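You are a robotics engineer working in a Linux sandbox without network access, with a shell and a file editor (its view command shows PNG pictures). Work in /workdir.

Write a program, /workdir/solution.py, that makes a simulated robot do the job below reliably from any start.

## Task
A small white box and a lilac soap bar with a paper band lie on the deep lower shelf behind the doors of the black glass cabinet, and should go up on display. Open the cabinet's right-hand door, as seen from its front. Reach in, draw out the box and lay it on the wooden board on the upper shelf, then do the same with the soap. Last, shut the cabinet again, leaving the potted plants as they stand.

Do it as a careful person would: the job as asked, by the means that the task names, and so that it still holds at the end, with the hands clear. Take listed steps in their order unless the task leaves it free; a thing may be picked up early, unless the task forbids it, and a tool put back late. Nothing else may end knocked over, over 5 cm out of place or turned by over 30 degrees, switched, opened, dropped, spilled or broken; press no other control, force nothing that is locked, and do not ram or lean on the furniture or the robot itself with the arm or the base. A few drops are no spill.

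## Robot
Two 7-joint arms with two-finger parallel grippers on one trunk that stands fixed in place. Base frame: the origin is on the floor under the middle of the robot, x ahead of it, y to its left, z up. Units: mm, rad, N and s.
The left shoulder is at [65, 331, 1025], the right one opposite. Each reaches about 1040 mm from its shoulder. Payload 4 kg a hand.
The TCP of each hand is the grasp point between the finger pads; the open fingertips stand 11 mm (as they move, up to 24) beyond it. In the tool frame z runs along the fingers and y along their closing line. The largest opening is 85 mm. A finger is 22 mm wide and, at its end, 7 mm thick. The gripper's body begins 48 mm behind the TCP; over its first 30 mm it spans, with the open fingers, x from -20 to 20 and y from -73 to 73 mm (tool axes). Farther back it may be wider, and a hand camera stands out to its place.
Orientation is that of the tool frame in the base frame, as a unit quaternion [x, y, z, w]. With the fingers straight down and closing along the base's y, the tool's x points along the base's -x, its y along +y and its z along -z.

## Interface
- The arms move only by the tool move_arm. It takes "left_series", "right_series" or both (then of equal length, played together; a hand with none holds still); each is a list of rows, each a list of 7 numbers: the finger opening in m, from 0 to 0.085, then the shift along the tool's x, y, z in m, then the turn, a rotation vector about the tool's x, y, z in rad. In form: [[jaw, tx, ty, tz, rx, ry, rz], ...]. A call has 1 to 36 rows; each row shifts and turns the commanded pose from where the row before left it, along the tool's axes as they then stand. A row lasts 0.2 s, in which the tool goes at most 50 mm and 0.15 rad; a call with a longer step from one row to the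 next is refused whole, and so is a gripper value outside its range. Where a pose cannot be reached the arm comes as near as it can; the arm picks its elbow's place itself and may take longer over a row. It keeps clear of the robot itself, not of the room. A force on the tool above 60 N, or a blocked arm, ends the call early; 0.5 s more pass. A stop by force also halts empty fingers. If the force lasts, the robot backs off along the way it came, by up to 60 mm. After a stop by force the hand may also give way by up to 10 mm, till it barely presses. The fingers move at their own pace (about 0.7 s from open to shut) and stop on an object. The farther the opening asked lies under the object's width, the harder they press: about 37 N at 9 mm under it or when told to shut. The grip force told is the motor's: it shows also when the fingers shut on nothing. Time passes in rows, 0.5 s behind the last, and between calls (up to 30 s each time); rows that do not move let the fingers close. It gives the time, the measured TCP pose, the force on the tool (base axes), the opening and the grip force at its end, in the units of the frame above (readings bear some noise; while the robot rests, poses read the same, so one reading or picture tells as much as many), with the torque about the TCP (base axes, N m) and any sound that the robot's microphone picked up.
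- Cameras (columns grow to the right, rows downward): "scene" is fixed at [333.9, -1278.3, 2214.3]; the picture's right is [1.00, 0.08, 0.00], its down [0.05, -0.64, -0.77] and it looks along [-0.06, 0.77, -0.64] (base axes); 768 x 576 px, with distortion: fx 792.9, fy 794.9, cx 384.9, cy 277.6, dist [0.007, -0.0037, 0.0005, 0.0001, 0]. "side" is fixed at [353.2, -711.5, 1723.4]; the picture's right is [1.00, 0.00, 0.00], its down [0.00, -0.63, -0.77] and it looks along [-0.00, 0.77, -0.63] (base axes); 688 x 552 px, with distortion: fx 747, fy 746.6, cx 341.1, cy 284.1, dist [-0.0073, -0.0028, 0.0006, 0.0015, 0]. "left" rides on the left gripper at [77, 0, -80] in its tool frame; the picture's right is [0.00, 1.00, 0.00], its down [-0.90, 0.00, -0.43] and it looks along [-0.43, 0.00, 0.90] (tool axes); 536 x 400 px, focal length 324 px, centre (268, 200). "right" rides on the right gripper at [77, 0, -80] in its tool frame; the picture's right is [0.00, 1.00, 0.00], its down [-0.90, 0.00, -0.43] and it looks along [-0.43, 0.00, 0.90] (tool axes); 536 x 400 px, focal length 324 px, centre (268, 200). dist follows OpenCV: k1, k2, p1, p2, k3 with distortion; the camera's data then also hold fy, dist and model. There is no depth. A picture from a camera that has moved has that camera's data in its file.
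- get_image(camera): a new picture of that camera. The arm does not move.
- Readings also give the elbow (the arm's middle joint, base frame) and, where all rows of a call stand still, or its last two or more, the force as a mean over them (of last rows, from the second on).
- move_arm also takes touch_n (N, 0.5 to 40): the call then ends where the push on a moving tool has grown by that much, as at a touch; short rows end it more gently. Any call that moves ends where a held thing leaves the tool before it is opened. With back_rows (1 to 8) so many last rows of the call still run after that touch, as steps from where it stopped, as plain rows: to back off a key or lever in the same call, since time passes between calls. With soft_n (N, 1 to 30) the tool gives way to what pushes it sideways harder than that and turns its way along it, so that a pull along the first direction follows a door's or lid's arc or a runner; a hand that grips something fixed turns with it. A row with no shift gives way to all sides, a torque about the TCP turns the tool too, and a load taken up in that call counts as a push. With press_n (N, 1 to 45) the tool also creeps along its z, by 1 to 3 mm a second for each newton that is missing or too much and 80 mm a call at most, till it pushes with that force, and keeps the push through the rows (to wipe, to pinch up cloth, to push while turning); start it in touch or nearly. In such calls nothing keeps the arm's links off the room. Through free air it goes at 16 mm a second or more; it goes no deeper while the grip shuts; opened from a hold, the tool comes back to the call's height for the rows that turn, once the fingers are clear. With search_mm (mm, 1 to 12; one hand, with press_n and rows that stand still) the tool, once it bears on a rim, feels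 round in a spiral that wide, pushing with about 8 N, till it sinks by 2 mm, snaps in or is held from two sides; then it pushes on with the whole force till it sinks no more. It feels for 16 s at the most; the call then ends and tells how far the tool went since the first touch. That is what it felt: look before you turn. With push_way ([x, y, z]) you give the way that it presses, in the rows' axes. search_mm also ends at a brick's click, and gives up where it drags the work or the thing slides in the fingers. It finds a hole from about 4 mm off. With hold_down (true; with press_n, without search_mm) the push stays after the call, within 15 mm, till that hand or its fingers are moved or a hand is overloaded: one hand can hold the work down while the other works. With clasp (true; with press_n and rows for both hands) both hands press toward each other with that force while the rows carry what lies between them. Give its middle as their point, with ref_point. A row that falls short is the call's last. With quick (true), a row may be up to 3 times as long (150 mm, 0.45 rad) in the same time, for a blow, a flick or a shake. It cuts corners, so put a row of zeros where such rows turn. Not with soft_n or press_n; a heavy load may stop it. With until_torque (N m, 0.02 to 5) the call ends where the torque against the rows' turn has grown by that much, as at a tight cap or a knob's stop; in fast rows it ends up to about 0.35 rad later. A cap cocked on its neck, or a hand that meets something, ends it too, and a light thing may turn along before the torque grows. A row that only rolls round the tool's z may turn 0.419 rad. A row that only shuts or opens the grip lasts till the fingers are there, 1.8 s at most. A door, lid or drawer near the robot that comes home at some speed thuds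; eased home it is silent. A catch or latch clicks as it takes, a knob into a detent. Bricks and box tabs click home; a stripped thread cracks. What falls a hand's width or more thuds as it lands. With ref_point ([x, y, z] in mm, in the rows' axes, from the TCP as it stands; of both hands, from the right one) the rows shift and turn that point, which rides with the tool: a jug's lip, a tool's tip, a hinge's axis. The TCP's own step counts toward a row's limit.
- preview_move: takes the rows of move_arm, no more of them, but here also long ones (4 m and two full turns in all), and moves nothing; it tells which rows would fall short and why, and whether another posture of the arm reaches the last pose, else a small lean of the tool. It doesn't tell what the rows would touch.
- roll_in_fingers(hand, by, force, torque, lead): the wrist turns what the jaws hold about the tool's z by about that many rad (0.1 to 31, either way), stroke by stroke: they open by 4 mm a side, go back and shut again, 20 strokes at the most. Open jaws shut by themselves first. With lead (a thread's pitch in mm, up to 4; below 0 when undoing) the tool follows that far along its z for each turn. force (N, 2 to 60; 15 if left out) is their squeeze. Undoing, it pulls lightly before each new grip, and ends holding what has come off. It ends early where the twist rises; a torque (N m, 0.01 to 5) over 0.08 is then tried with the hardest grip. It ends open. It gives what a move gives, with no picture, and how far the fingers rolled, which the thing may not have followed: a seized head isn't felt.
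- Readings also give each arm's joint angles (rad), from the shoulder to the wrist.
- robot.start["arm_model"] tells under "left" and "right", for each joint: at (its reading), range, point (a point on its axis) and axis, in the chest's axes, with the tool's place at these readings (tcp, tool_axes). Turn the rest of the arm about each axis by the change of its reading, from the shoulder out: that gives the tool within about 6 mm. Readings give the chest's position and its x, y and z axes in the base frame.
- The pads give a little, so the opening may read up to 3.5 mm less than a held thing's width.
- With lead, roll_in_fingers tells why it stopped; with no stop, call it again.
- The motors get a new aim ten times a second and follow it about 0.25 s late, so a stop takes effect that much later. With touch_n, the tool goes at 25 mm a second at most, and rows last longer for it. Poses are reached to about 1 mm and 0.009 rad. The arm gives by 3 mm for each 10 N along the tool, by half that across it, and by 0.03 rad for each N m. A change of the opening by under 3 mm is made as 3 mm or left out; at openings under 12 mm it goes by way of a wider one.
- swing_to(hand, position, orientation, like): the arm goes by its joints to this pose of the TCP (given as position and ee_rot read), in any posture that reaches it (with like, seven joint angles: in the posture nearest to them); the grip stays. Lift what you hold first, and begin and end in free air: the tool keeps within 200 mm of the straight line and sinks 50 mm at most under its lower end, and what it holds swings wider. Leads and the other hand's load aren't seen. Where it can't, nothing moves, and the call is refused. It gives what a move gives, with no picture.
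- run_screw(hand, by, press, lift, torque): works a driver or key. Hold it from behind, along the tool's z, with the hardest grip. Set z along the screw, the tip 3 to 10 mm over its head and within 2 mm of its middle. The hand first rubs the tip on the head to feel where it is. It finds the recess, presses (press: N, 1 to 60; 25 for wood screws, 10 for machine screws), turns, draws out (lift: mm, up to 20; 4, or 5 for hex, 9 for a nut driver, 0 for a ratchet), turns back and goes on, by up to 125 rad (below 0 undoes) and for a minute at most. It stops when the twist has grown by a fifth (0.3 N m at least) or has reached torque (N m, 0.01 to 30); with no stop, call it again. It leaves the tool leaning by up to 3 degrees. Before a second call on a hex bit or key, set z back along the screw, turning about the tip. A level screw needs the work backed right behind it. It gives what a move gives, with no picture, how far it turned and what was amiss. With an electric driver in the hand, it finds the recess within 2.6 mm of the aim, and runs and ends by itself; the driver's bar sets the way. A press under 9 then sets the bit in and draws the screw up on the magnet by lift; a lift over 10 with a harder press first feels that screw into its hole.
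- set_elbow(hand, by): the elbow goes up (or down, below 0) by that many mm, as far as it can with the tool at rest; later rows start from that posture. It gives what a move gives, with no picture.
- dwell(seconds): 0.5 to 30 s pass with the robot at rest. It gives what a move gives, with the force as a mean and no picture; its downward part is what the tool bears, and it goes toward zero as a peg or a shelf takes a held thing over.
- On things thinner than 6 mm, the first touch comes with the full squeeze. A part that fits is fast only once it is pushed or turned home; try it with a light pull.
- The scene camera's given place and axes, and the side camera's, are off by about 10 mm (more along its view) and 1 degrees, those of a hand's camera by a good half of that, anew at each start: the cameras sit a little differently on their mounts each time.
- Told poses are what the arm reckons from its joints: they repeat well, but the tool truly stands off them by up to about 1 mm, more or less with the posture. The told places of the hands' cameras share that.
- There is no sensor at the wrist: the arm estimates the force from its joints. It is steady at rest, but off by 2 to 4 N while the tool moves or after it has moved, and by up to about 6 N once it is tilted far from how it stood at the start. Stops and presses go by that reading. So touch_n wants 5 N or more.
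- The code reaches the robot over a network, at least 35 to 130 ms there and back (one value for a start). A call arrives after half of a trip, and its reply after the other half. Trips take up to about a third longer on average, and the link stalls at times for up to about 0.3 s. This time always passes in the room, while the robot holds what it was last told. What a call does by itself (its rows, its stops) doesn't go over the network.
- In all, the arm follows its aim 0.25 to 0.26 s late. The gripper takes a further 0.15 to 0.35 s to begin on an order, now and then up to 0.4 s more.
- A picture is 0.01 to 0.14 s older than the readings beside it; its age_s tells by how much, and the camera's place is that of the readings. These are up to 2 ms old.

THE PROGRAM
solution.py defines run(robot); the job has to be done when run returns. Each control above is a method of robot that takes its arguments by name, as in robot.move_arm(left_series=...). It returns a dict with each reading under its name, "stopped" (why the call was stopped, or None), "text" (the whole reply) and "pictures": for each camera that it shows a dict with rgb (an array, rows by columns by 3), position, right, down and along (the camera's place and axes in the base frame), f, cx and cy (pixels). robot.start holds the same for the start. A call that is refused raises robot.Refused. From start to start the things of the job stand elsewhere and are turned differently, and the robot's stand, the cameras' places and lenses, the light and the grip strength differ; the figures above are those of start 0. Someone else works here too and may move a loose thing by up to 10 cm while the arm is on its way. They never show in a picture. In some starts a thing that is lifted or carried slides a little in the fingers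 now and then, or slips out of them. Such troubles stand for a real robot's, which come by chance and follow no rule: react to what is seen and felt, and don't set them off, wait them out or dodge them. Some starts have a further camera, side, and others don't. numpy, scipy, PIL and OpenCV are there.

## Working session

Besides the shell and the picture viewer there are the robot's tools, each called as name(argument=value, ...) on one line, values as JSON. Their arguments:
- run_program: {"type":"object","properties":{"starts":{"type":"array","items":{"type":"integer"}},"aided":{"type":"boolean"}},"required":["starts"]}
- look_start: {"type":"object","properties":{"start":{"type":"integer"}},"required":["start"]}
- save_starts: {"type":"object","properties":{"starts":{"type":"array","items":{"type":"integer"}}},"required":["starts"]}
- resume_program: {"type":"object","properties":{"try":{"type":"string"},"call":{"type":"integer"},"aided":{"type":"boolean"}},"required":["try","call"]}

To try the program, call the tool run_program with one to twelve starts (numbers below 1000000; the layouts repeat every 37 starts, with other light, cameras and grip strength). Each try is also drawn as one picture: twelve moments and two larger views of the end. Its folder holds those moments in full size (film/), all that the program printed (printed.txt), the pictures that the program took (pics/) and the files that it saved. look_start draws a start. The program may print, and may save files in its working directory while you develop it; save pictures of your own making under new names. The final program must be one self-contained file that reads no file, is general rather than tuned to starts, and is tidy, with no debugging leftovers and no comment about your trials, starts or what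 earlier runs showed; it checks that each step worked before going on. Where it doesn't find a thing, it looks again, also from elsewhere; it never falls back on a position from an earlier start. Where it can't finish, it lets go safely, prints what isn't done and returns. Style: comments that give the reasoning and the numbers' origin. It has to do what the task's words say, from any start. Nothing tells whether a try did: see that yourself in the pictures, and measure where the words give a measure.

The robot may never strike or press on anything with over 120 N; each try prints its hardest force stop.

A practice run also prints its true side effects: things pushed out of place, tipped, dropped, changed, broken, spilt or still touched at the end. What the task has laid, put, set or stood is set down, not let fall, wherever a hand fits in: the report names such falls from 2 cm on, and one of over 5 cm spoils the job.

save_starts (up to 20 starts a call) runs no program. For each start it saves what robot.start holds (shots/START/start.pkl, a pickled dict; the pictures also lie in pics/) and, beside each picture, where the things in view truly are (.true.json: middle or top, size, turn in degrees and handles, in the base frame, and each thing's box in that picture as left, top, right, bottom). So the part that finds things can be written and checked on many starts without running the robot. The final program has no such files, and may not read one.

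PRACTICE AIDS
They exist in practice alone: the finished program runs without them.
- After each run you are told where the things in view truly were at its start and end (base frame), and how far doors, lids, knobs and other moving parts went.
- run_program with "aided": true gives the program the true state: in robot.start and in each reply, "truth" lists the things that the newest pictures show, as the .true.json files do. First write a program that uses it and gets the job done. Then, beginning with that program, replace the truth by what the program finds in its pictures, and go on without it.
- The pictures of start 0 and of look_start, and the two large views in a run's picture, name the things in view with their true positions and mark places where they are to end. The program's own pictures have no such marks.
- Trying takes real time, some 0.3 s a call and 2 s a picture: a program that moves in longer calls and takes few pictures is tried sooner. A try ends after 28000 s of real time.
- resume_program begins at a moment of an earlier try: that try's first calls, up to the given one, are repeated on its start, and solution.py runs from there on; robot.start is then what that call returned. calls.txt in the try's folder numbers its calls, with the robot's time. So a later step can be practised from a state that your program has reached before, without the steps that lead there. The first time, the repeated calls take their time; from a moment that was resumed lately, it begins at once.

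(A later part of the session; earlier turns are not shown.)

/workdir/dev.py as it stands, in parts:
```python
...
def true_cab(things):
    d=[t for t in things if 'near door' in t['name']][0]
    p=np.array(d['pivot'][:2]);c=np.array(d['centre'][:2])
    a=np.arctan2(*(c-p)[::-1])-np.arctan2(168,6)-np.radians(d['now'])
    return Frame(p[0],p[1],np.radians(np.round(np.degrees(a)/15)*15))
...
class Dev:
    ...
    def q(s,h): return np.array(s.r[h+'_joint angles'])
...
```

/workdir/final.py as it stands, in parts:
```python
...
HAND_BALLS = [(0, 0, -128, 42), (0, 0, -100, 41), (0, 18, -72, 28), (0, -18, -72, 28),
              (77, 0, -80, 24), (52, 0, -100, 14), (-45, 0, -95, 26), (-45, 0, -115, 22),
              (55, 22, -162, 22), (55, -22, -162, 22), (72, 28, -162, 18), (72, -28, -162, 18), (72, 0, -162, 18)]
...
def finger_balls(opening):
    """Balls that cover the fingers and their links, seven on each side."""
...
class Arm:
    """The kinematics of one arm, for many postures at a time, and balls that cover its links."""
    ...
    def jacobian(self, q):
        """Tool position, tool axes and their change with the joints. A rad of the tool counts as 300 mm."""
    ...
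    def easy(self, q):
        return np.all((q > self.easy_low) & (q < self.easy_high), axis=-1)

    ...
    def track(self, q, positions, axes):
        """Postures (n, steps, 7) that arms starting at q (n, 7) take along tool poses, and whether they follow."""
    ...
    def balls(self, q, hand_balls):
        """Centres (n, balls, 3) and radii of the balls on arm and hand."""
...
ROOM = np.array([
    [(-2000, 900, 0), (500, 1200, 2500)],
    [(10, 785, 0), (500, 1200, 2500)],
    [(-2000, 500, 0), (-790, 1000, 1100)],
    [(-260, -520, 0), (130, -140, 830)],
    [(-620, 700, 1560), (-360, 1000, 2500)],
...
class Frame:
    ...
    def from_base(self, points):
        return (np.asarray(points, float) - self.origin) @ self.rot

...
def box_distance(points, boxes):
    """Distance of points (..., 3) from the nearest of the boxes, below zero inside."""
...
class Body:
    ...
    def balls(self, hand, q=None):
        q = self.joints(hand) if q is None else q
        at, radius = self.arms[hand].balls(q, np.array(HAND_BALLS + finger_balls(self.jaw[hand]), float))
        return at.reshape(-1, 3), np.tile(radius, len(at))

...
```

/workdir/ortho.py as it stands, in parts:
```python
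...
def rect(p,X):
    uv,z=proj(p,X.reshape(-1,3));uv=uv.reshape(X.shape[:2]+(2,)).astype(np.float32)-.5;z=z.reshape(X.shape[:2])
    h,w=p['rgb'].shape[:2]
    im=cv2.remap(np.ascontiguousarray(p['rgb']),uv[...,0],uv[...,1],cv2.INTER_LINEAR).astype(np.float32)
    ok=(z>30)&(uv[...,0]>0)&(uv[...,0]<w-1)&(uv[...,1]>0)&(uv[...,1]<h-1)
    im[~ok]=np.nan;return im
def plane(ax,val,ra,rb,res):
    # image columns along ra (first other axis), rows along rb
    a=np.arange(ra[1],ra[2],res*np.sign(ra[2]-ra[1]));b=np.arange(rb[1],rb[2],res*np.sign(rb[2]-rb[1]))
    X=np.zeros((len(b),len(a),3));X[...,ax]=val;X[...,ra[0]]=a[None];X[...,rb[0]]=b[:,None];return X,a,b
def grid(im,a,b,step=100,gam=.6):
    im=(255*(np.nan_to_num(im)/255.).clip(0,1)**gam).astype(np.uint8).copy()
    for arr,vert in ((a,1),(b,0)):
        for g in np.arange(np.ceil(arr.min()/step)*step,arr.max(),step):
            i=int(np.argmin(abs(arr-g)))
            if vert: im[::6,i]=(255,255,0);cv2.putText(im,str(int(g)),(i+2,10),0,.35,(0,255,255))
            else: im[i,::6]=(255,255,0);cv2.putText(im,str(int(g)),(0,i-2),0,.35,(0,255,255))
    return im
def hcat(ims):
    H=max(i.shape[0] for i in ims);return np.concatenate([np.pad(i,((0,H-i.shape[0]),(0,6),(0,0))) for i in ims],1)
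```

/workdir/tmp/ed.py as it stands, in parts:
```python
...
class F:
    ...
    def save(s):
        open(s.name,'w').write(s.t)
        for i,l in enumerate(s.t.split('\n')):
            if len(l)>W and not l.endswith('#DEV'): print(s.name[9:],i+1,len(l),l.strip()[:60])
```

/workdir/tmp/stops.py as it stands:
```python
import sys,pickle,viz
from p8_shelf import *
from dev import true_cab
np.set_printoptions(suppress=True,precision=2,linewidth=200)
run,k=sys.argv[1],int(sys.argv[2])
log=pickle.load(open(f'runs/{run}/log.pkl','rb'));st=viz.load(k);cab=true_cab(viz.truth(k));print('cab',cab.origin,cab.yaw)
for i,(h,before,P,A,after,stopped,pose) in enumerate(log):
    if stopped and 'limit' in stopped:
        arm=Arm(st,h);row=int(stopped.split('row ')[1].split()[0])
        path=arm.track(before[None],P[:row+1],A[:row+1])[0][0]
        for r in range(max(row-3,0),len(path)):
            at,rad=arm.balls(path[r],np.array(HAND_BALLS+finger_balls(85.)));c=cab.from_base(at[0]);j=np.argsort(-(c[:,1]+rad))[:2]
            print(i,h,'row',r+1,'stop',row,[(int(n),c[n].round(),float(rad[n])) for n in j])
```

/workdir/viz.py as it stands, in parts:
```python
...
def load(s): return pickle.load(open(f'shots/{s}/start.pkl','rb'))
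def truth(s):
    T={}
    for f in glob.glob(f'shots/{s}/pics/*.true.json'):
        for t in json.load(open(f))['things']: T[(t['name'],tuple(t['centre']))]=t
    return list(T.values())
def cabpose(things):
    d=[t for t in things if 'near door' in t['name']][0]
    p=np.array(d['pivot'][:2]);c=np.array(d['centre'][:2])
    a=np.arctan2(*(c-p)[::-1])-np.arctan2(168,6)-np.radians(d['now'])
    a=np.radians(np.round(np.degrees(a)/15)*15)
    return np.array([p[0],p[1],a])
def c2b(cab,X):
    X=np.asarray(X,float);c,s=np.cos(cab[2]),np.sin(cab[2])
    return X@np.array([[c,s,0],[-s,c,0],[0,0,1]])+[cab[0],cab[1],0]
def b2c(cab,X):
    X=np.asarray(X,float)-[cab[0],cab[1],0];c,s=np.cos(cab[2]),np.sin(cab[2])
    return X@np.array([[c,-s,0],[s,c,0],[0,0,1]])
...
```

```bash
cd /workdir && PYTHONPATH=$PYTHONPATH:. python3 tmp/stops.py 031_start110 36; cat ortho.py | head -30; cat viz.py | head -40
```

```text
cab [ 423. -416.    0.] 0.0
12 left row 2 stop 4 [(8, array([-312.,  889., 1418.]), 50.0), (17, array([-315.,  874., 1365.]), 52.0)]
12 left row 3 stop 4 [(8, array([-311.,  887., 1419.]), 50.0), (17, array([-314.,  872., 1365.]), 52.0)]
12 left row 4 stop 4 [(8, array([-310.,  885., 1419.]), 50.0), (17, array([-312.,  870., 1366.]), 52.0)]
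12 left row 5 stop 4 [(8, array([-309.,  883., 1420.]), 50.0), (17, array([-311.,  868., 1366.]), 52.0)]
14 left row 1 stop 3 [(8, array([-339.,  867., 1428.]), 50.0), (17, array([-338.,  855., 1374.]), 52.0)]
14 left row 2 stop 3 [(8, array([-343.,  854., 1432.]), 50.0), (17, array([-341.,  844., 1377.]), 52.0)]
14 left row 3 stop 3 [(8, array([-344.,  847., 1434.]), 50.0), (17, array([-342.,  838., 1379.]), 52.0)]
14 left row 4 stop 3 [(8, array([-344.,  846., 1434.]), 50.0), (17, array([-342.,  837., 1380.]), 52.0)]
16 left row 4 stop 6 [(8, array([-336.,  863., 1429.]), 50.0), (17, array([-335.,  852., 1375.]), 52.0)]
16 left row 5 stop 6 [(8, array([-334.,  863., 1429.]), 50.0), (17, array([-333.,  852., 1375.]), 52.0)]
16 left row 6 stop 6 [(8, array([-332.,  863., 1429.]), 50.0), (17, array([-332.,  852., 1375.]), 52.0)]
16 left row 7 stop 6 [(8, array([-332.,  859., 1430.]), 50.0), (17, array([-332.,  848., 1376.]), 52.0)]
from viz import *
def rect(p,X):
    uv,z=proj(p,X.reshape(-1,3));uv=uv.reshape(X.shape[:2]+(2,)).astype(np.float32)-.5;z=z.reshape(X.shape[:2])
    h,w=p['rgb'].shape[:2]
    im=cv2.remap(np.ascontiguousarray(p['rgb']),uv[...,0],uv[...,1],cv2.INTER_LINEAR).astype(np.float32)
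    ok=(z>30)&(uv[...,0]>0)&(uv[...,0]<w-1)&(uv[...,1]>0)&(uv[...,1]<h-1)
    im[~ok]=np.nan;return im
def plane(ax,val,ra,rb,res):
    # image columns along ra (first other axis), rows along rb
    a=np.arange(ra[1],ra[2],res*np.sign(ra[2]-ra[1]));b=np.arange(rb[1],rb[2],res*np.sign(rb[2]-rb[1]))
    X=np.zeros((len(b),len(a),3));X[...,ax]=val;X[...,ra[0]]=a[None];X[...,rb[0]]=b[:,None];return X,a,b
def grid(im,a,b,step=100,gam=.6):
    im=(255*(np.nan_to_num(im)/255.).clip(0,1)**gam).astype(np.uint8).copy()
    for arr,vert in ((a,1),(b,0)):
        for g in np.arange(np.ceil(arr.min()/step)*step,arr.max(),step):
            i=int(np.argmin(abs(arr-g)))
            if vert: im[::6,i]=(255,255,0);cv2.putText(im,str(int(g)),(i+2,10),0,.35,(0,255,255))
            else: im[i,::6]=(255,255,0);cv2.putText(im,str(int(g)),(0,i-2),0,.35,(0,255,255))
    return im
def hcat(ims):
    H=max(i.shape[0] for i in ims);return np.concatenate([np.pad(i,((0,H-i.shape[0]),(0,6),(0,0))) for i in ims],1)
import numpy as np,cv2,pickle,json,glob
from PIL import Image
from kin import *
def load(s): return pickle.load(open(f'shots/{s}/start.pkl','rb'))
def truth(s):
    T={}
    for f in glob.glob(f'shots/{s}/pics/*.true.json'):
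        for t in json.load(open(f))['things']: T[(t['name'],tuple(t['centre']))]=t
    return list(T.values())
def cabpose(things):
    d=[t for t in things if 'near door' in t['name']][0]
    p=np.array(d['pivot'][:2]);c=np.array(d['centre'][:2])
    a=np.arctan2(*(c-p)[::-1])-np.arctan2(168,6)-np.radians(d['now'])
    a=np.radians(np.round(np.degrees(a)/15)*15)
    return np.array([p[0],p[1],a])
def c2b(cab,X):
    X=np.asarray(X,float);c,s=np.cos(cab[2]),np.sin(cab[2])
    return X@np.array([[c,s,0],[-s,c,0],[0,0,1]])+[cab[0],cab[1],0]
def b2c(cab,X):
    X=np.asarray(X,float)-[cab[0],cab[1],0];c,s=np.cos(cab[2]),np.sin(cab[2])
    return X@np.array([[c,-s,0],[s,c,0],[0,0,1]])
def proj(p,X):
    d=np.asarray(X,float)-p['position'];z=d@p['along'];x=d@p['right']/z;y=d@p['down']/z
    if 'dist' in p:
        k1,k2,p1,p2,k3=p['dist'];r=x*x+y*y;g=1+k1*r+k2*r*r
        x,y=x*g+2*p1*x*y+p2*(r+2*x*x),y*g+p1*(r+2*y*y)+2*p2*x*y
    return np.stack([p['cx']+p['f']*x,p['cy']+p.get('fy',p['f'])*y],-1),z
def canvas(p,k=2): return cv2.resize(np.ascontiguousarray(p['rgb']),None,fx=k,fy=k,interpolation=cv2.INTER_CUBIC)
def line(im,p,a,b,col=(255,0,0),k=2):
    X=np.linspace(a,b,30);uv,z=proj(p,X);uv=uv[z>30]*k
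    if len(uv)>1: cv2.polylines(im,[np.round((np.clip(uv,-5000,5000)-.5)*16).astype(np.int32)],False,col,1,cv2.LINE_AA,4)
def boxedges(lo,hi):
    E=[]
    for ax in range(3):
        o=[i for i in range(3) if i!=ax]
        for a in (lo,hi):
            for b in (lo,hi):
                p=np.array(lo,float);p[o[0]]=a[o[0]];p[o[1]]=b[o[1]];q=p.copy();q[ax]=hi[ax];E.append((p,q))
    return E
```

```bash
cd /workdir && cat > tmp/stops2.py <<'EOF'
import sys,pickle,viz
from p8_shelf import *
from dev import true_cab
np.set_printoptions(suppress=True,precision=2,linewidth=200)
run,k=sys.argv[1],int(sys.argv[2])
log=pickle.load(open(f'runs/{run}/log.pkl','rb'));st=viz.load(k);cab=true_cab(viz.truth(k));arm=Arm(st,'left')
print('range',arm.low,arm.high);print('start',np.array(st['left_joint angles']))
def el(q): at,rad=arm.balls(q,np.array(HAND_BALLS+finger_balls(85.)));c=cab.from_base(at[0]);j=np.argmax(c[:,1]+rad);return (c[j]+[0,rad[j],0]).round()
for i,(h,before,P,A,after,stopped,pose) in enumerate(log[:24]):
    if h!='left': continue
    path=arm.track(before[None],P,A)[0][0]
    print(i,len(P),'before',before,el(before),'| model',el(path[-1]),'| after',after,el(after),'STOP' if stopped else '')
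EOF
PYTHONPATH=$PYTHONPATH:. python3 tmp/stops2.py 031_start110 36; python3 - <<'EOF'
import viz,numpy as np
from p8_shelf import *
from dev import true_cab
np.set_printoptions(suppress=True,precision=2,linewidth=200)
for k in range(37):
    st=viz.load(k);cab=true_cab(viz.truth(k));out=[]
    for h in ('left','right'):
        arm=Arm(st,h);q=np.array(st[h+'_joint angles']);at,rad=arm.balls(q,np.array(HAND_BALLS+finger_balls(85.)));c=cab.from_base(at[0])
        out.append('%s q6 %.2f easy %d room %.0f'%(h,q[5],arm.easy(q),(box_distance(c,ROOM)-rad).min()))
    print(k,cab.origin[:2].round(),round(np.degrees(cab.yaw)),*out)
EOF
```

```text
range [-3.   -2.15 -3.    0.08 -3.   -1.99 -3.  ] [3.   2.15 3.   2.48 3.   1.99 3.  ]
start [ 1.35  0.27  1.85  1.31 -0.27  1.9  -2.72]
11 5 before [ 1.91 -0.35  1.34  1.2   0.38  2.    2.72] [-293.  945. 1413.] | model [-308.  911. 1427.] | after [ 1.78 -0.33  1.22  1.28  0.24  1.78  2.44] [-314.  943. 1417.] 
12 5 before [ 1.78 -0.33  1.22  1.28  0.24  1.78  2.44] [-314.  943. 1417.] | model [-309.  933. 1420.] | after [ 1.51 -0.4   0.92  1.46  0.22  1.52  2.25] [-351.  975. 1407.] STOP
13 8 before [ 1.51 -0.4   0.92  1.46  0.22  1.52  2.25] [-351.  975. 1407.] | model [-322.  928. 1423.] | after [ 1.63 -0.29  1.02  1.32  0.2   1.67  2.42] [-333.  931. 1423.] 
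14 24 before [ 1.63 -0.29  1.02  1.32  0.2   1.67  2.42] [-333.  931. 1423.] | model [-324.  877. 1437.] | after [ 1.49 -0.26  0.89  1.36  0.19  1.59  2.18] [-349.  920. 1427.] STOP
15 7 before [ 1.49 -0.26  0.89  1.36  0.19  1.59  2.18] [-349.  920. 1427.] | model [-341.  922. 1427.] | after [ 1.57 -0.27  1.02  1.32  0.15  1.67  2.47] [-342.  923. 1426.] 
16 24 before [ 1.57 -0.27  1.02  1.32  0.15  1.67  2.47] [-342.  923. 1426.] | model [-363.  798.  776.] | after [ 1.47 -0.32  0.81  1.41  0.17  1.47  2.29] [-352.  942. 1420.] STOP
17 4 before [ 1.47 -0.32  0.81  1.41  0.17  1.47  2.29] [-352.  942. 1420.] | model [-344.  920. 1427.] | after [ 1.58 -0.24  1.06  1.3   0.11  1.69  2.5 ] [-341.  914. 1429.] 
18 5 before [ 1.58 -0.24  1.06  1.3   0.11  1.69  2.5 ] [-341.  914. 1429.] | model [-351.  904. 1432.] | after [ 1.56 -0.21  1.22  1.35  0.17  1.89  2.47] [-346.  901. 1433.] 
19 5 before [ 1.56 -0.21  1.22  1.35  0.17  1.89  2.47] [-346.  901. 1433.] | model [-358.  890. 1436.] | after [ 1.41 -0.18  1.14  1.42  0.26  1.89  2.27] [-358.  890. 1436.] 
20 5 before [ 1.41 -0.18  1.14  1.42  0.26  1.89  2.27] [-358.  890. 1436.] | model [-365.  894. 1435.] | after [ 1.33 -0.19  1.06  1.56  0.35  1.96  2.14] [-366.  895. 1435.] 
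21 5 before [ 1.33 -0.19  1.06  1.56  0.35  1.96  2.14] [-366.  895. 1435.] | model [-369.  883. 1437.] | after [ 1.25 -0.15  1.08  1.58  0.42  1.86  2.  ] [-369.  880. 1438.] 
22 5 before [ 1.25 -0.15  1.08  1.58  0.42  1.86  2.  ] [-369.  880. 1438.] | model [-368.  876. 1439.] | after [ 1.27 -0.15  1.08  1.66  0.42  1.72  1.87] [-367.  877. 1438.] 
23 24 before [ 1.27 -0.15  1.08  1.66  0.42  1.72  1.87] [-367.  877. 1438.] | model [-335.  805. 1025.] | after [1.2  0.09 0.69 2.19 0.32 1.13 0.53] [-336.  807. 1025.] 
0 [ 473. -166.] 0 left q6 1.90 easy 0 room 232 right q6 1.84 easy 0 room 101
1 [664. 217.] 45 left q6 2.05 easy 0 room 99 right q6 2.03 easy 0 room 114
2 [523. -16.] 0 left q6 1.88 easy 0 room 219 right q6 1.89 easy 0 room 151
3 [ 473. -166.] 0 left q6 1.87 easy 0 room 175 right q6 1.96 easy 0 room 101
4 [523. -16.] 0 left q6 1.84 easy 0 room 256 right q6 2.05 easy 0 room 151
5 [ 523. -216.] 0 left q6 1.99 easy 0 room 81 right q6 1.84 easy 0 room 153
6 [ 423. -416.] 0 left q6 1.65 easy 1 room 11 right q6 2.00 easy 0 room 196
7 [664.   5.] 45 left q6 1.84 easy 0 room 138 right q6 1.94 easy 0 room 257
8 [523. -16.] 0 left q6 1.91 easy 0 room 198 right q6 1.89 easy 0 room 151
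9 [629.  40.] 45 left q6 -1.40 easy 1 room 198 right q6 1.96 easy 0 room 260
10 [ 573. -266.] 0 left q6 1.87 easy 0 room 129 right q6 1.93 easy 0 room 212
11 [ 523. -216.] 0 left q6 1.92 easy 0 room 199 right q6 1.85 easy 0 room 153
12 [ 523. -216.] 0 left q6 1.85 easy 0 room 149 right q6 1.93 easy 0 room 153
13 [ 523. -216.] 0 left q6 1.91 easy 0 room 178 right q6 1.93 easy 0 room 153
14 [664.   5.] 45 left q6 -0.82 easy 0 room 149 right q6 1.97 easy 0 room 260
15 [ 573. -266.] 0 left q6 1.89 easy 0 room 152 right q6 1.84 easy 0 room 212
16 [664. 217.] 45 left q6 1.84 easy 0 room 147 right q6 2.03 easy 0 room 114
17 [ 523. -216.] 0 left q6 1.85 easy 0 room 148 right q6 1.84 easy 0 room 153
18 [ 473. -166.] 0 left q6 1.94 easy 0 room 104 right q6 1.85 easy 0 room 101
19 [629.  40.] 45 left q6 -1.40 easy 1 room 199 right q6 1.86 easy 0 room 261
20 [664.   5.] 45 left q6 -1.07 easy 0 room 175 right q6 1.85 easy 0 room 261
21 [ 523. -216.] 0 left q6 1.64 easy 1 room 87 right q6 1.93 easy 0 room 153
22 [664.   5.] 45 left q6 1.95 easy 0 room 142 right q6 1.84 easy 0 room 259
23 [664. 217.] 45 left q6 1.98 easy 0 room 160 right q6 1.99 easy 0 room 114
24 [664.  76.] 45 left q6 1.58 easy 1 room 141 right q6 1.87 easy 0 room 211
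25 [664.  76.] 45 left q6 1.75 easy 1 room 226 right q6 1.87 easy 0 room 212
26 [664.   5.] 45 left q6 -1.65 easy 0 room 167 right q6 1.93 easy 0 room 257
27 [664.  76.] 45 left q6 1.84 easy 0 room 119 right q6 1.90 easy 0 room 214
28 [664.   5.] 45 left q6 -1.70 easy 0 room 165 right q6 1.85 easy 0 room 261
29 [664.   5.] 45 left q6 -0.81 easy 0 room 149 right q6 1.85 easy 0 room 261
30 [664.   5.] 45 left q6 -0.81 easy 0 room 150 right q6 1.86 easy 0 room 262
31 [ 573. -266.] 0 left q6 1.88 easy 0 room 146 right q6 1.86 easy 0 room 212
32 [664.  76.] 45 left q6 1.95 easy 0 room 110 right q6 2.02 easy 0 room 210
33 [664.   5.] 45 left q6 -0.81 easy 0 room 149 right q6 1.86 easy 0 room 261
34 [ 523. -416.] 0 left q6 1.96 easy 0 room 84 right q6 1.84 easy 0 room 252
35 [ 573. -266.] 0 left q6 1.89 easy 0 room 152 right q6 1.94 easy 0 room 212
36 [ 423. -416.] 0 left q6 1.90 easy 0 room 10 right q6 1.84 easy 0 room 196
```

save_starts(starts=[110,1035,1072,1109,1146,1183,1220,1005,1042,1079,1116,1153,1190,1033,1070,1107])

```text
shots/110: start.pkl, pics/000_scene.true.json, pics/000_right.true.json, pics/000_left.true.json, pics/000_side.true.json
shots/1035: start.pkl, pics/000_scene.true.json, pics/000_right.true.json, pics/000_left.true.json, pics/000_side.true.json
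shots/1072: start.pkl, pics/000_scene.true.json, pics/000_right.true.json, pics/000_left.true.json, pics/000_side.true.json
shots/1109: start.pkl, pics/000_scene.true.json, pics/000_right.true.json, pics/000_left.true.json, pics/000_side.true.json
shots/1146: start.pkl, pics/000_scene.true.json, pics/000_right.true.json, pics/000_left.true.json, pics/000_side.true.json
shots/1183: start.pkl, pics/000_scene.true.json, pics/000_right.true.json, pics/000_left.true.json, pics/000_side.true.json
shots/1220: start.pkl, pics/000_scene.true.json, pics/000_right.true.json, pics/000_left.true.json, pics/000_side.true.json
shots/1005: start.pkl, pics/000_scene.true.json, pics/000_right.true.json, pics/000_left.true.json, pics/000_side.true.json
shots/1042: start.pkl, pics/000_scene.true.json, pics/000_right.true.json, pics/000_left.true.json, pics/000_side.true.json
shots/1079: start.pkl, pics/000_scene.true.json, pics/000_right.true.json, pics/000_left.true.json, pics/000_side.true.json
shots/1116: start.pkl, pics/000_scene.true.json, pics/000_right.true.json, pics/000_left.true.json, pics/000_side.true.json
shots/1153: start.pkl, pics/000_scene.true.json, pics/000_right.true.json, pics/000_left.true.json, pics/000_side.true.json
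shots/1190: start.pkl, pics/000_scene.true.json, pics/000_right.true.json, pics/000_left.true.json, pics/000_side.true.json
shots/1033: start.pkl, pics/000_scene.true.json, pics/000_right.true.json, pics/000_left.true.json, pics/000_side.true.json
shots/1070: start.pkl, pics/000_scene.true.json, pics/000_right.true.json, pics/000_left.true.json, pics/000_side.true.json
shots/1107: start.pkl, pics/000_scene.true.json, pics/000_right.true.json, pics/000_left.true.json, pics/000_side.true.json
```

```bash
cd /workdir && cat > tmp/starts.py <<'EOF'
import viz,numpy as np,sys
from p8_shelf import *
from dev import true_cab
np.set_printoptions(suppress=True,precision=2,linewidth=200)
for k in map(int,sys.argv[1:]):
    st=viz.load(k);cab=true_cab(viz.truth(k));out=[]
    for h in ('left','right'):
        arm=Arm(st,h);q=np.array(st[h+'_joint angles']);at,rad=arm.balls(q,np.array(HAND_BALLS+finger_balls(85.)));c=cab.from_base(at[0])
        out.append('%s %s %s room %.0f'%(h[0],np.array(st[h+'_position']).round().astype(int),q if h=='left' else '',(box_distance(c,ROOM)-rad).min()))
    print(k,k%37,cab.origin[:2].round(),*out)
EOF
PYTHONPATH=$PYTHONPATH:. python3 tmp/starts.py 36 110 1035 1072 1109 1146 1183 1220 6 1005 1042 1079 1116 1153 1190 34 1033 1070 1107
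```

```text
36 36 [ 423. -416.] l [ 374  335 1219] [ 1.35  0.27  1.85  1.31 -0.27  1.9  -2.72] room 10 r [ 313 -444 1219]  room 196
110 36 [ 423. -416.] l [ 374  336 1246] [ 1.91 -0.35  1.34  1.2   0.38  2.    2.72] room -44 r [ 272 -371 1246]  room 196
1035 36 [ 423. -416.] l [ 374  335 1129] [-1.86 -0.26 -1.45  1.57 -0.26  1.6  -2.73] room 11 r [ 253 -385 1246]  room 196
1072 36 [ 423. -416.] l [ 374  335 1219] [ 1.33  0.29  1.87  1.31 -0.29  1.9  -2.69] room 10 r [ 269 -373 1218]  room 196
1109 36 [ 423. -416.] l [ 374  335 1218] [ 1.83 -0.34  1.31  1.31  0.35  1.9   2.73] room -46 r [ 332 -430 1219]  room 196
1146 36 [ 423. -416.] l [ 374  335 1219] [ 1.29  0.33  1.9   1.31 -0.34  1.93 -2.63] room 11 r [ 307 -342 1218]  room 196
1183 36 [ 423. -416.] l [ 374  336 1219] [ 1.29  0.33  1.9   1.31 -0.33  1.93 -2.63] room 11 r [ 312 -444 1218]  room 196
1220 36 [ 423. -416.] l [ 373  336 1218] [ 1.28  0.34  1.91  1.31 -0.34  1.93 -2.62] room 10 r [ 312 -445 1219]  room 196
6 6 [ 423. -416.] l [ 374  335 1130] [-1.91 -0.37 -1.35  1.57 -0.36  1.65 -2.6 ] room 11 r [ 278 -366 1254]  room 196
1005 6 [ 423. -416.] l [ 374  335 1219] [ 1.43  0.18  1.79  1.31 -0.18  1.87 -2.84] room 11 r [ 334 -429 1219]  room 196
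1042 6 [ 423. -416.] l [ 374  335 1219] [ 1.44  0.18  1.79  1.31 -0.18  1.87 -2.84] room 10 r [ 335 -428 1219]  room 196
1079 6 [ 423. -416.] l [ 374  336 1219] [ 1.83 -0.34  1.31  1.31  0.35  1.9   2.73] room -46 r [ 274 -369 1219]  room 196
1116 6 [ 423. -416.] l [ 374  335 1218] [ 1.29  0.33  1.9   1.31 -0.33  1.93 -2.63] room 10 r [ 300 -453 1220]  room 196
1153 6 [ 423. -416.] l [ 374  336 1219] [ 1.29  0.33  1.9   1.31 -0.33  1.92 -2.63] room 10 r [ 346 -420 1219]  room 196
1190 6 [ 423. -416.] l [ 374  335 1219] [ 1.29  0.33  1.9   1.31 -0.33  1.93 -2.63] room 11 r [ 307 -448 1218]  room 196
34 34 [ 523. -416.] l [ 376  -11 1219] [ 0.84  0.43  0.05  0.75 -0.02  1.96  2.33] room 84 r [ 314 -444 1218]  room 252
1033 34 [ 523. -416.] l [ 376  -10 1219] [ 0.84  0.42  0.05  0.75 -0.02  1.96  2.34] room 84 r [ 314 -336 1249]  room 252
1070 34 [ 523. -416.] l [ 376  -10 1218] [ 0.75  0.43 -0.16  0.75  0.07  1.96  2.28] room 82 r [ 302 -347 1219]  room 252
1107 34 [ 523. -416.] l [ 372  -58 1220] [ 0.93  0.54  0.12  0.56 -0.07  2.04  2.28] room 86 r [ 342 -422 1219]  room 252
```

View /workdir/shots/110/pics/000_scene.png

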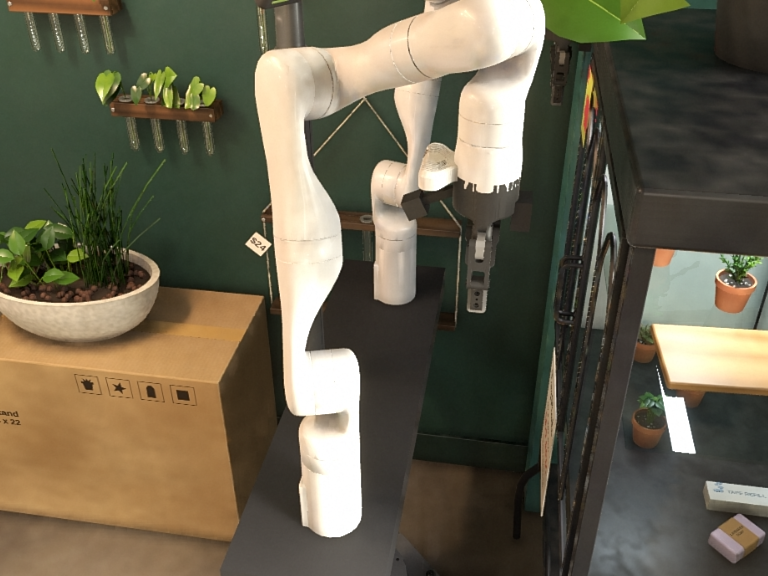

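```bash
cd /workdir && cat > tmp/stops3.py <<'EOF'
import sys,pickle,viz
from p8_shelf import *
from dev import true_cab
np.set_printoptions(suppress=True,precision=2,linewidth=200)
run,k=sys.argv[1],int(sys.argv[2])
log=pickle.load(open(f'runs/{run}/log.pkl','rb'));st=viz.load(k);cab=true_cab(viz.truth(k));arm=Arm(st,'left')
def el(q): at,rad=arm.balls(q,np.array(HAND_BALLS+finger_balls(85.)));c=cab.from_base(at[0]);j=np.argmax(c[:,1]+rad);return (c[j]+[0,rad[j],0]).round()
for i in map(int,sys.argv[3:]):
    h,before,P,A,after,stopped,pose=log[i]
    path=arm.track(before[None],P,A)[0][0]
    print(i,'before',before,el(before),arm.pose(before)[0].round(),'sv',np.linalg.svd(arm.jacobian(before)[2][0])[1].round())
    for q,p in list(zip(path,P))[:7]: print('    ',q,el(q),p.round())
    n=np.linalg.svd(arm.jacobian(after)[2][0])[2][6]
    print('  after',after,el(after),pose[0].round(),'null',n,(stopped or '')[:20])
EOF
PYTHONPATH=$PYTHONPATH:. python3 tmp/stops3.py 031_start110 110 11 12 14 16
```

```text
11 before [ 1.91 -0.35  1.34  1.2   0.38  2.    2.72] [-293.  945. 1413.] [ 374.  336. 1246.] sv [708. 575. 418. 292. 226.  66.]
     [ 1.9  -0.33  1.34  1.21  0.35  1.95  2.66] [-297.  936. 1417.] [ 381.  318. 1245.]
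     [ 1.9  -0.3   1.33  1.22  0.32  1.9   2.6 ] [-301.  927. 1421.] [ 387.  299. 1245.]
     [ 1.89 -0.28  1.33  1.23  0.3   1.85  2.55] [-305.  919. 1424.] [ 393.  283. 1245.]
     [ 1.89 -0.26  1.32  1.25  0.28  1.82  2.51] [-307.  913. 1426.] [ 395.  270. 1244.]
     [ 1.88 -0.26  1.3   1.27  0.26  1.81  2.49] [-309.  911. 1427.] [ 387.  261. 1238.]
  after [ 1.78 -0.33  1.22  1.28  0.24  1.78  2.44] [-313.  943. 1417.] [ 393.  279. 1243.] null [-0.49  0.39  0.24  0.   -0.49 -0.12  0.55] 
12 before [ 1.78 -0.33  1.22  1.28  0.24  1.78  2.44] [-313.  943. 1417.] [ 393.  278. 1243.] sv [739. 618. 411. 292. 225.  64.]
     [ 1.78 -0.33  1.21  1.28  0.23  1.75  2.43] [-313.  941. 1418.] [ 396.  264. 1246.]
     [ 1.78 -0.32  1.2   1.28  0.21  1.73  2.41] [-312.  940. 1418.] [ 397.  249. 1249.]
     [ 1.79 -0.32  1.16  1.28  0.21  1.73  2.43] [-311.  938. 1419.] [ 393.  238. 1254.]
     [ 1.8  -0.32  1.12  1.27  0.22  1.73  2.46] [-310.  935. 1419.] [ 387.  224. 1260.]
     [ 1.8  -0.31  1.08  1.26  0.22  1.73  2.48] [-308.  933. 1420.] [ 380.  211. 1267.]
  after [ 1.51 -0.4   0.92  1.46  0.22  1.52  2.25] [-351.  975. 1407.] [ 397.  250. 1236.] null [-0.64  0.31 -0.03 -0.   -0.48 -0.11  0.5 ] stopped in row 4 (le
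14 before [ 1.63 -0.29  1.02  1.32  0.2   1.67  2.42] [-333.  931. 1423.] [ 390.  231. 1256.] sv [754. 646. 414. 299. 206.  68.]
     [ 1.58 -0.25  0.98  1.33  0.21  1.65  2.32] [-339.  917. 1428.] [ 393.  225. 1256.]
     [ 1.54 -0.22  0.93  1.33  0.23  1.63  2.22] [-343.  905. 1432.] [ 396.  219. 1256.]
     [ 1.52 -0.21  0.9   1.33  0.24  1.62  2.15] [-344.  898. 1434.] [ 399.  215. 1257.]
     [ 1.52 -0.2   0.88  1.33  0.24  1.61  2.11] [-344.  896. 1434.] [ 400.  207. 1258.]
     [ 1.52 -0.21  0.87  1.34  0.23  1.58  2.1 ] [-343.  898. 1434.] [ 400.  194. 1261.]
     [ 1.53 -0.21  0.86  1.34  0.21  1.55  2.09] [-342.  900. 1433.] [ 400.  179. 1265.]
     [ 1.55 -0.22  0.84  1.34  0.19  1.52  2.07] [-341.  903. 1432.] [ 398.  160. 1271.]
  after [ 1.49 -0.26  0.89  1.36  0.19  1.59  2.18] [-349.  920. 1428.] [ 394.  216. 1258.] null [-0.75  0.24 -0.26 -0.   -0.39 -0.07  0.39] stopped in row 3 (le
16 before [ 1.57 -0.27  1.02  1.32  0.15  1.67  2.47] [-341.  923. 1426.] [ 388.  232. 1256.] sv [754. 649. 415. 304. 202.  66.]
     [ 1.58 -0.26  1.02  1.32  0.12  1.64  2.45] [-340.  920. 1427.] [ 390.  212. 1259.]
     [ 1.59 -0.25  1.01  1.32  0.09  1.61  2.43] [-338.  917. 1428.] [ 391.  195. 1262.]
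     [ 1.6  -0.25  1.01  1.32  0.07  1.58  2.42] [-337.  915. 1429.] [ 391.  180. 1265.]
     [ 1.61 -0.25  1.01  1.32  0.05  1.58  2.42] [-335.  913. 1429.] [ 387.  169. 1267.]
     [ 1.63 -0.25  1.    1.32  0.04  1.58  2.43] [-334.  914. 1429.] [ 379.  160. 1267.]
     [ 1.64 -0.25  0.99  1.32  0.03  1.59  2.44] [-332.  914. 1429.] [ 371.  152. 1267.]
     [ 1.64 -0.24  0.99  1.33  0.01  1.57  2.41] [-332.  909. 1430.] [ 370.  140. 1268.]
  after [ 1.47 -0.32  0.81  1.41  0.17  1.47  2.29] [-352.  942. 1420.] [ 396.  189. 1267.] null [-0.73  0.24 -0.21 -0.   -0.44 -0.07  0.42] stopped in row 6 (le
```

```bash
cd /workdir && cat > tmp/wall.py <<'EOF'
import viz,sys
from ortho import *
from PIL import Image
# rectify scene/side pictures on planes v=const, columns u, rows z
out=[]
for k,cam in ((110,'scene'),(10,'scene'),(2,'scene')):
    st=viz.load(k);cab=viz.cabpose(viz.truth(k));p=st['pictures'][cam];print(k,cam,viz.b2c(cab,p['position']).round())
    X,a,b=plane(1,float(sys.argv[1]),(0,-1000,200),(2,1800,-50),3)
    out.append(grid(rect(p,viz.c2b(cab,X)),a,b,200))
Image.fromarray(hcat(out)).save('tmp/s.png')
for k in range(37):
    st=viz.load(k);cab=viz.cabpose(viz.truth(k))
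    if k in (0,1,2,5,6,7,9,10,24,34): print(k,{c:viz.b2c(cab,p['position']).round().tolist() for c,p in st['pictures'].items() if c in('scene','side')})
EOF
PYTHONPATH=$PYTHONPATH:. python3 tmp/wall.py 1000
```

```text
110 scene [-119. -793. 1780.]
10 scene [-551. -578. 1508.]
2 scene [ -187. -1340.  1958.]
0 {'scene': [-139.0, -1112.0, 2214.0], 'side': [-120.0, -546.0, 1723.0]}
1 {'scene': [-281.0, -793.0, 1953.0], 'side': [-490.0, -1067.0, 1343.0]}
2 {'scene': [-187.0, -1340.0, 1958.0], 'side': [-363.0, 720.0, 1744.0]}
5 {'scene': [-468.0, 198.0, 1985.0], 'side': [-438.0, -613.0, 2044.0]}
6 {'scene': [-1007.0, -567.0, 1414.0], 'side': [-658.0, -442.0, 1980.0]}
7 {'scene': [-387.0, -488.0, 1658.0], 'side': [-591.0, -980.0, 2191.0]}
9 {'scene': [-175.0, -825.0, 1824.0], 'side': [-775.0, -1149.0, 1845.0]}
10 {'scene': [-551.0, -578.0, 1508.0], 'side': [-338.0, -1344.0, 1871.0]}
24 {'scene': [-473.0, -562.0, 1563.0], 'side': [-962.0, -1517.0, 2205.0]}
34 {'scene': [-188.0, -770.0, 1944.0], 'side': [-833.0, -420.0, 1943.0]}
```

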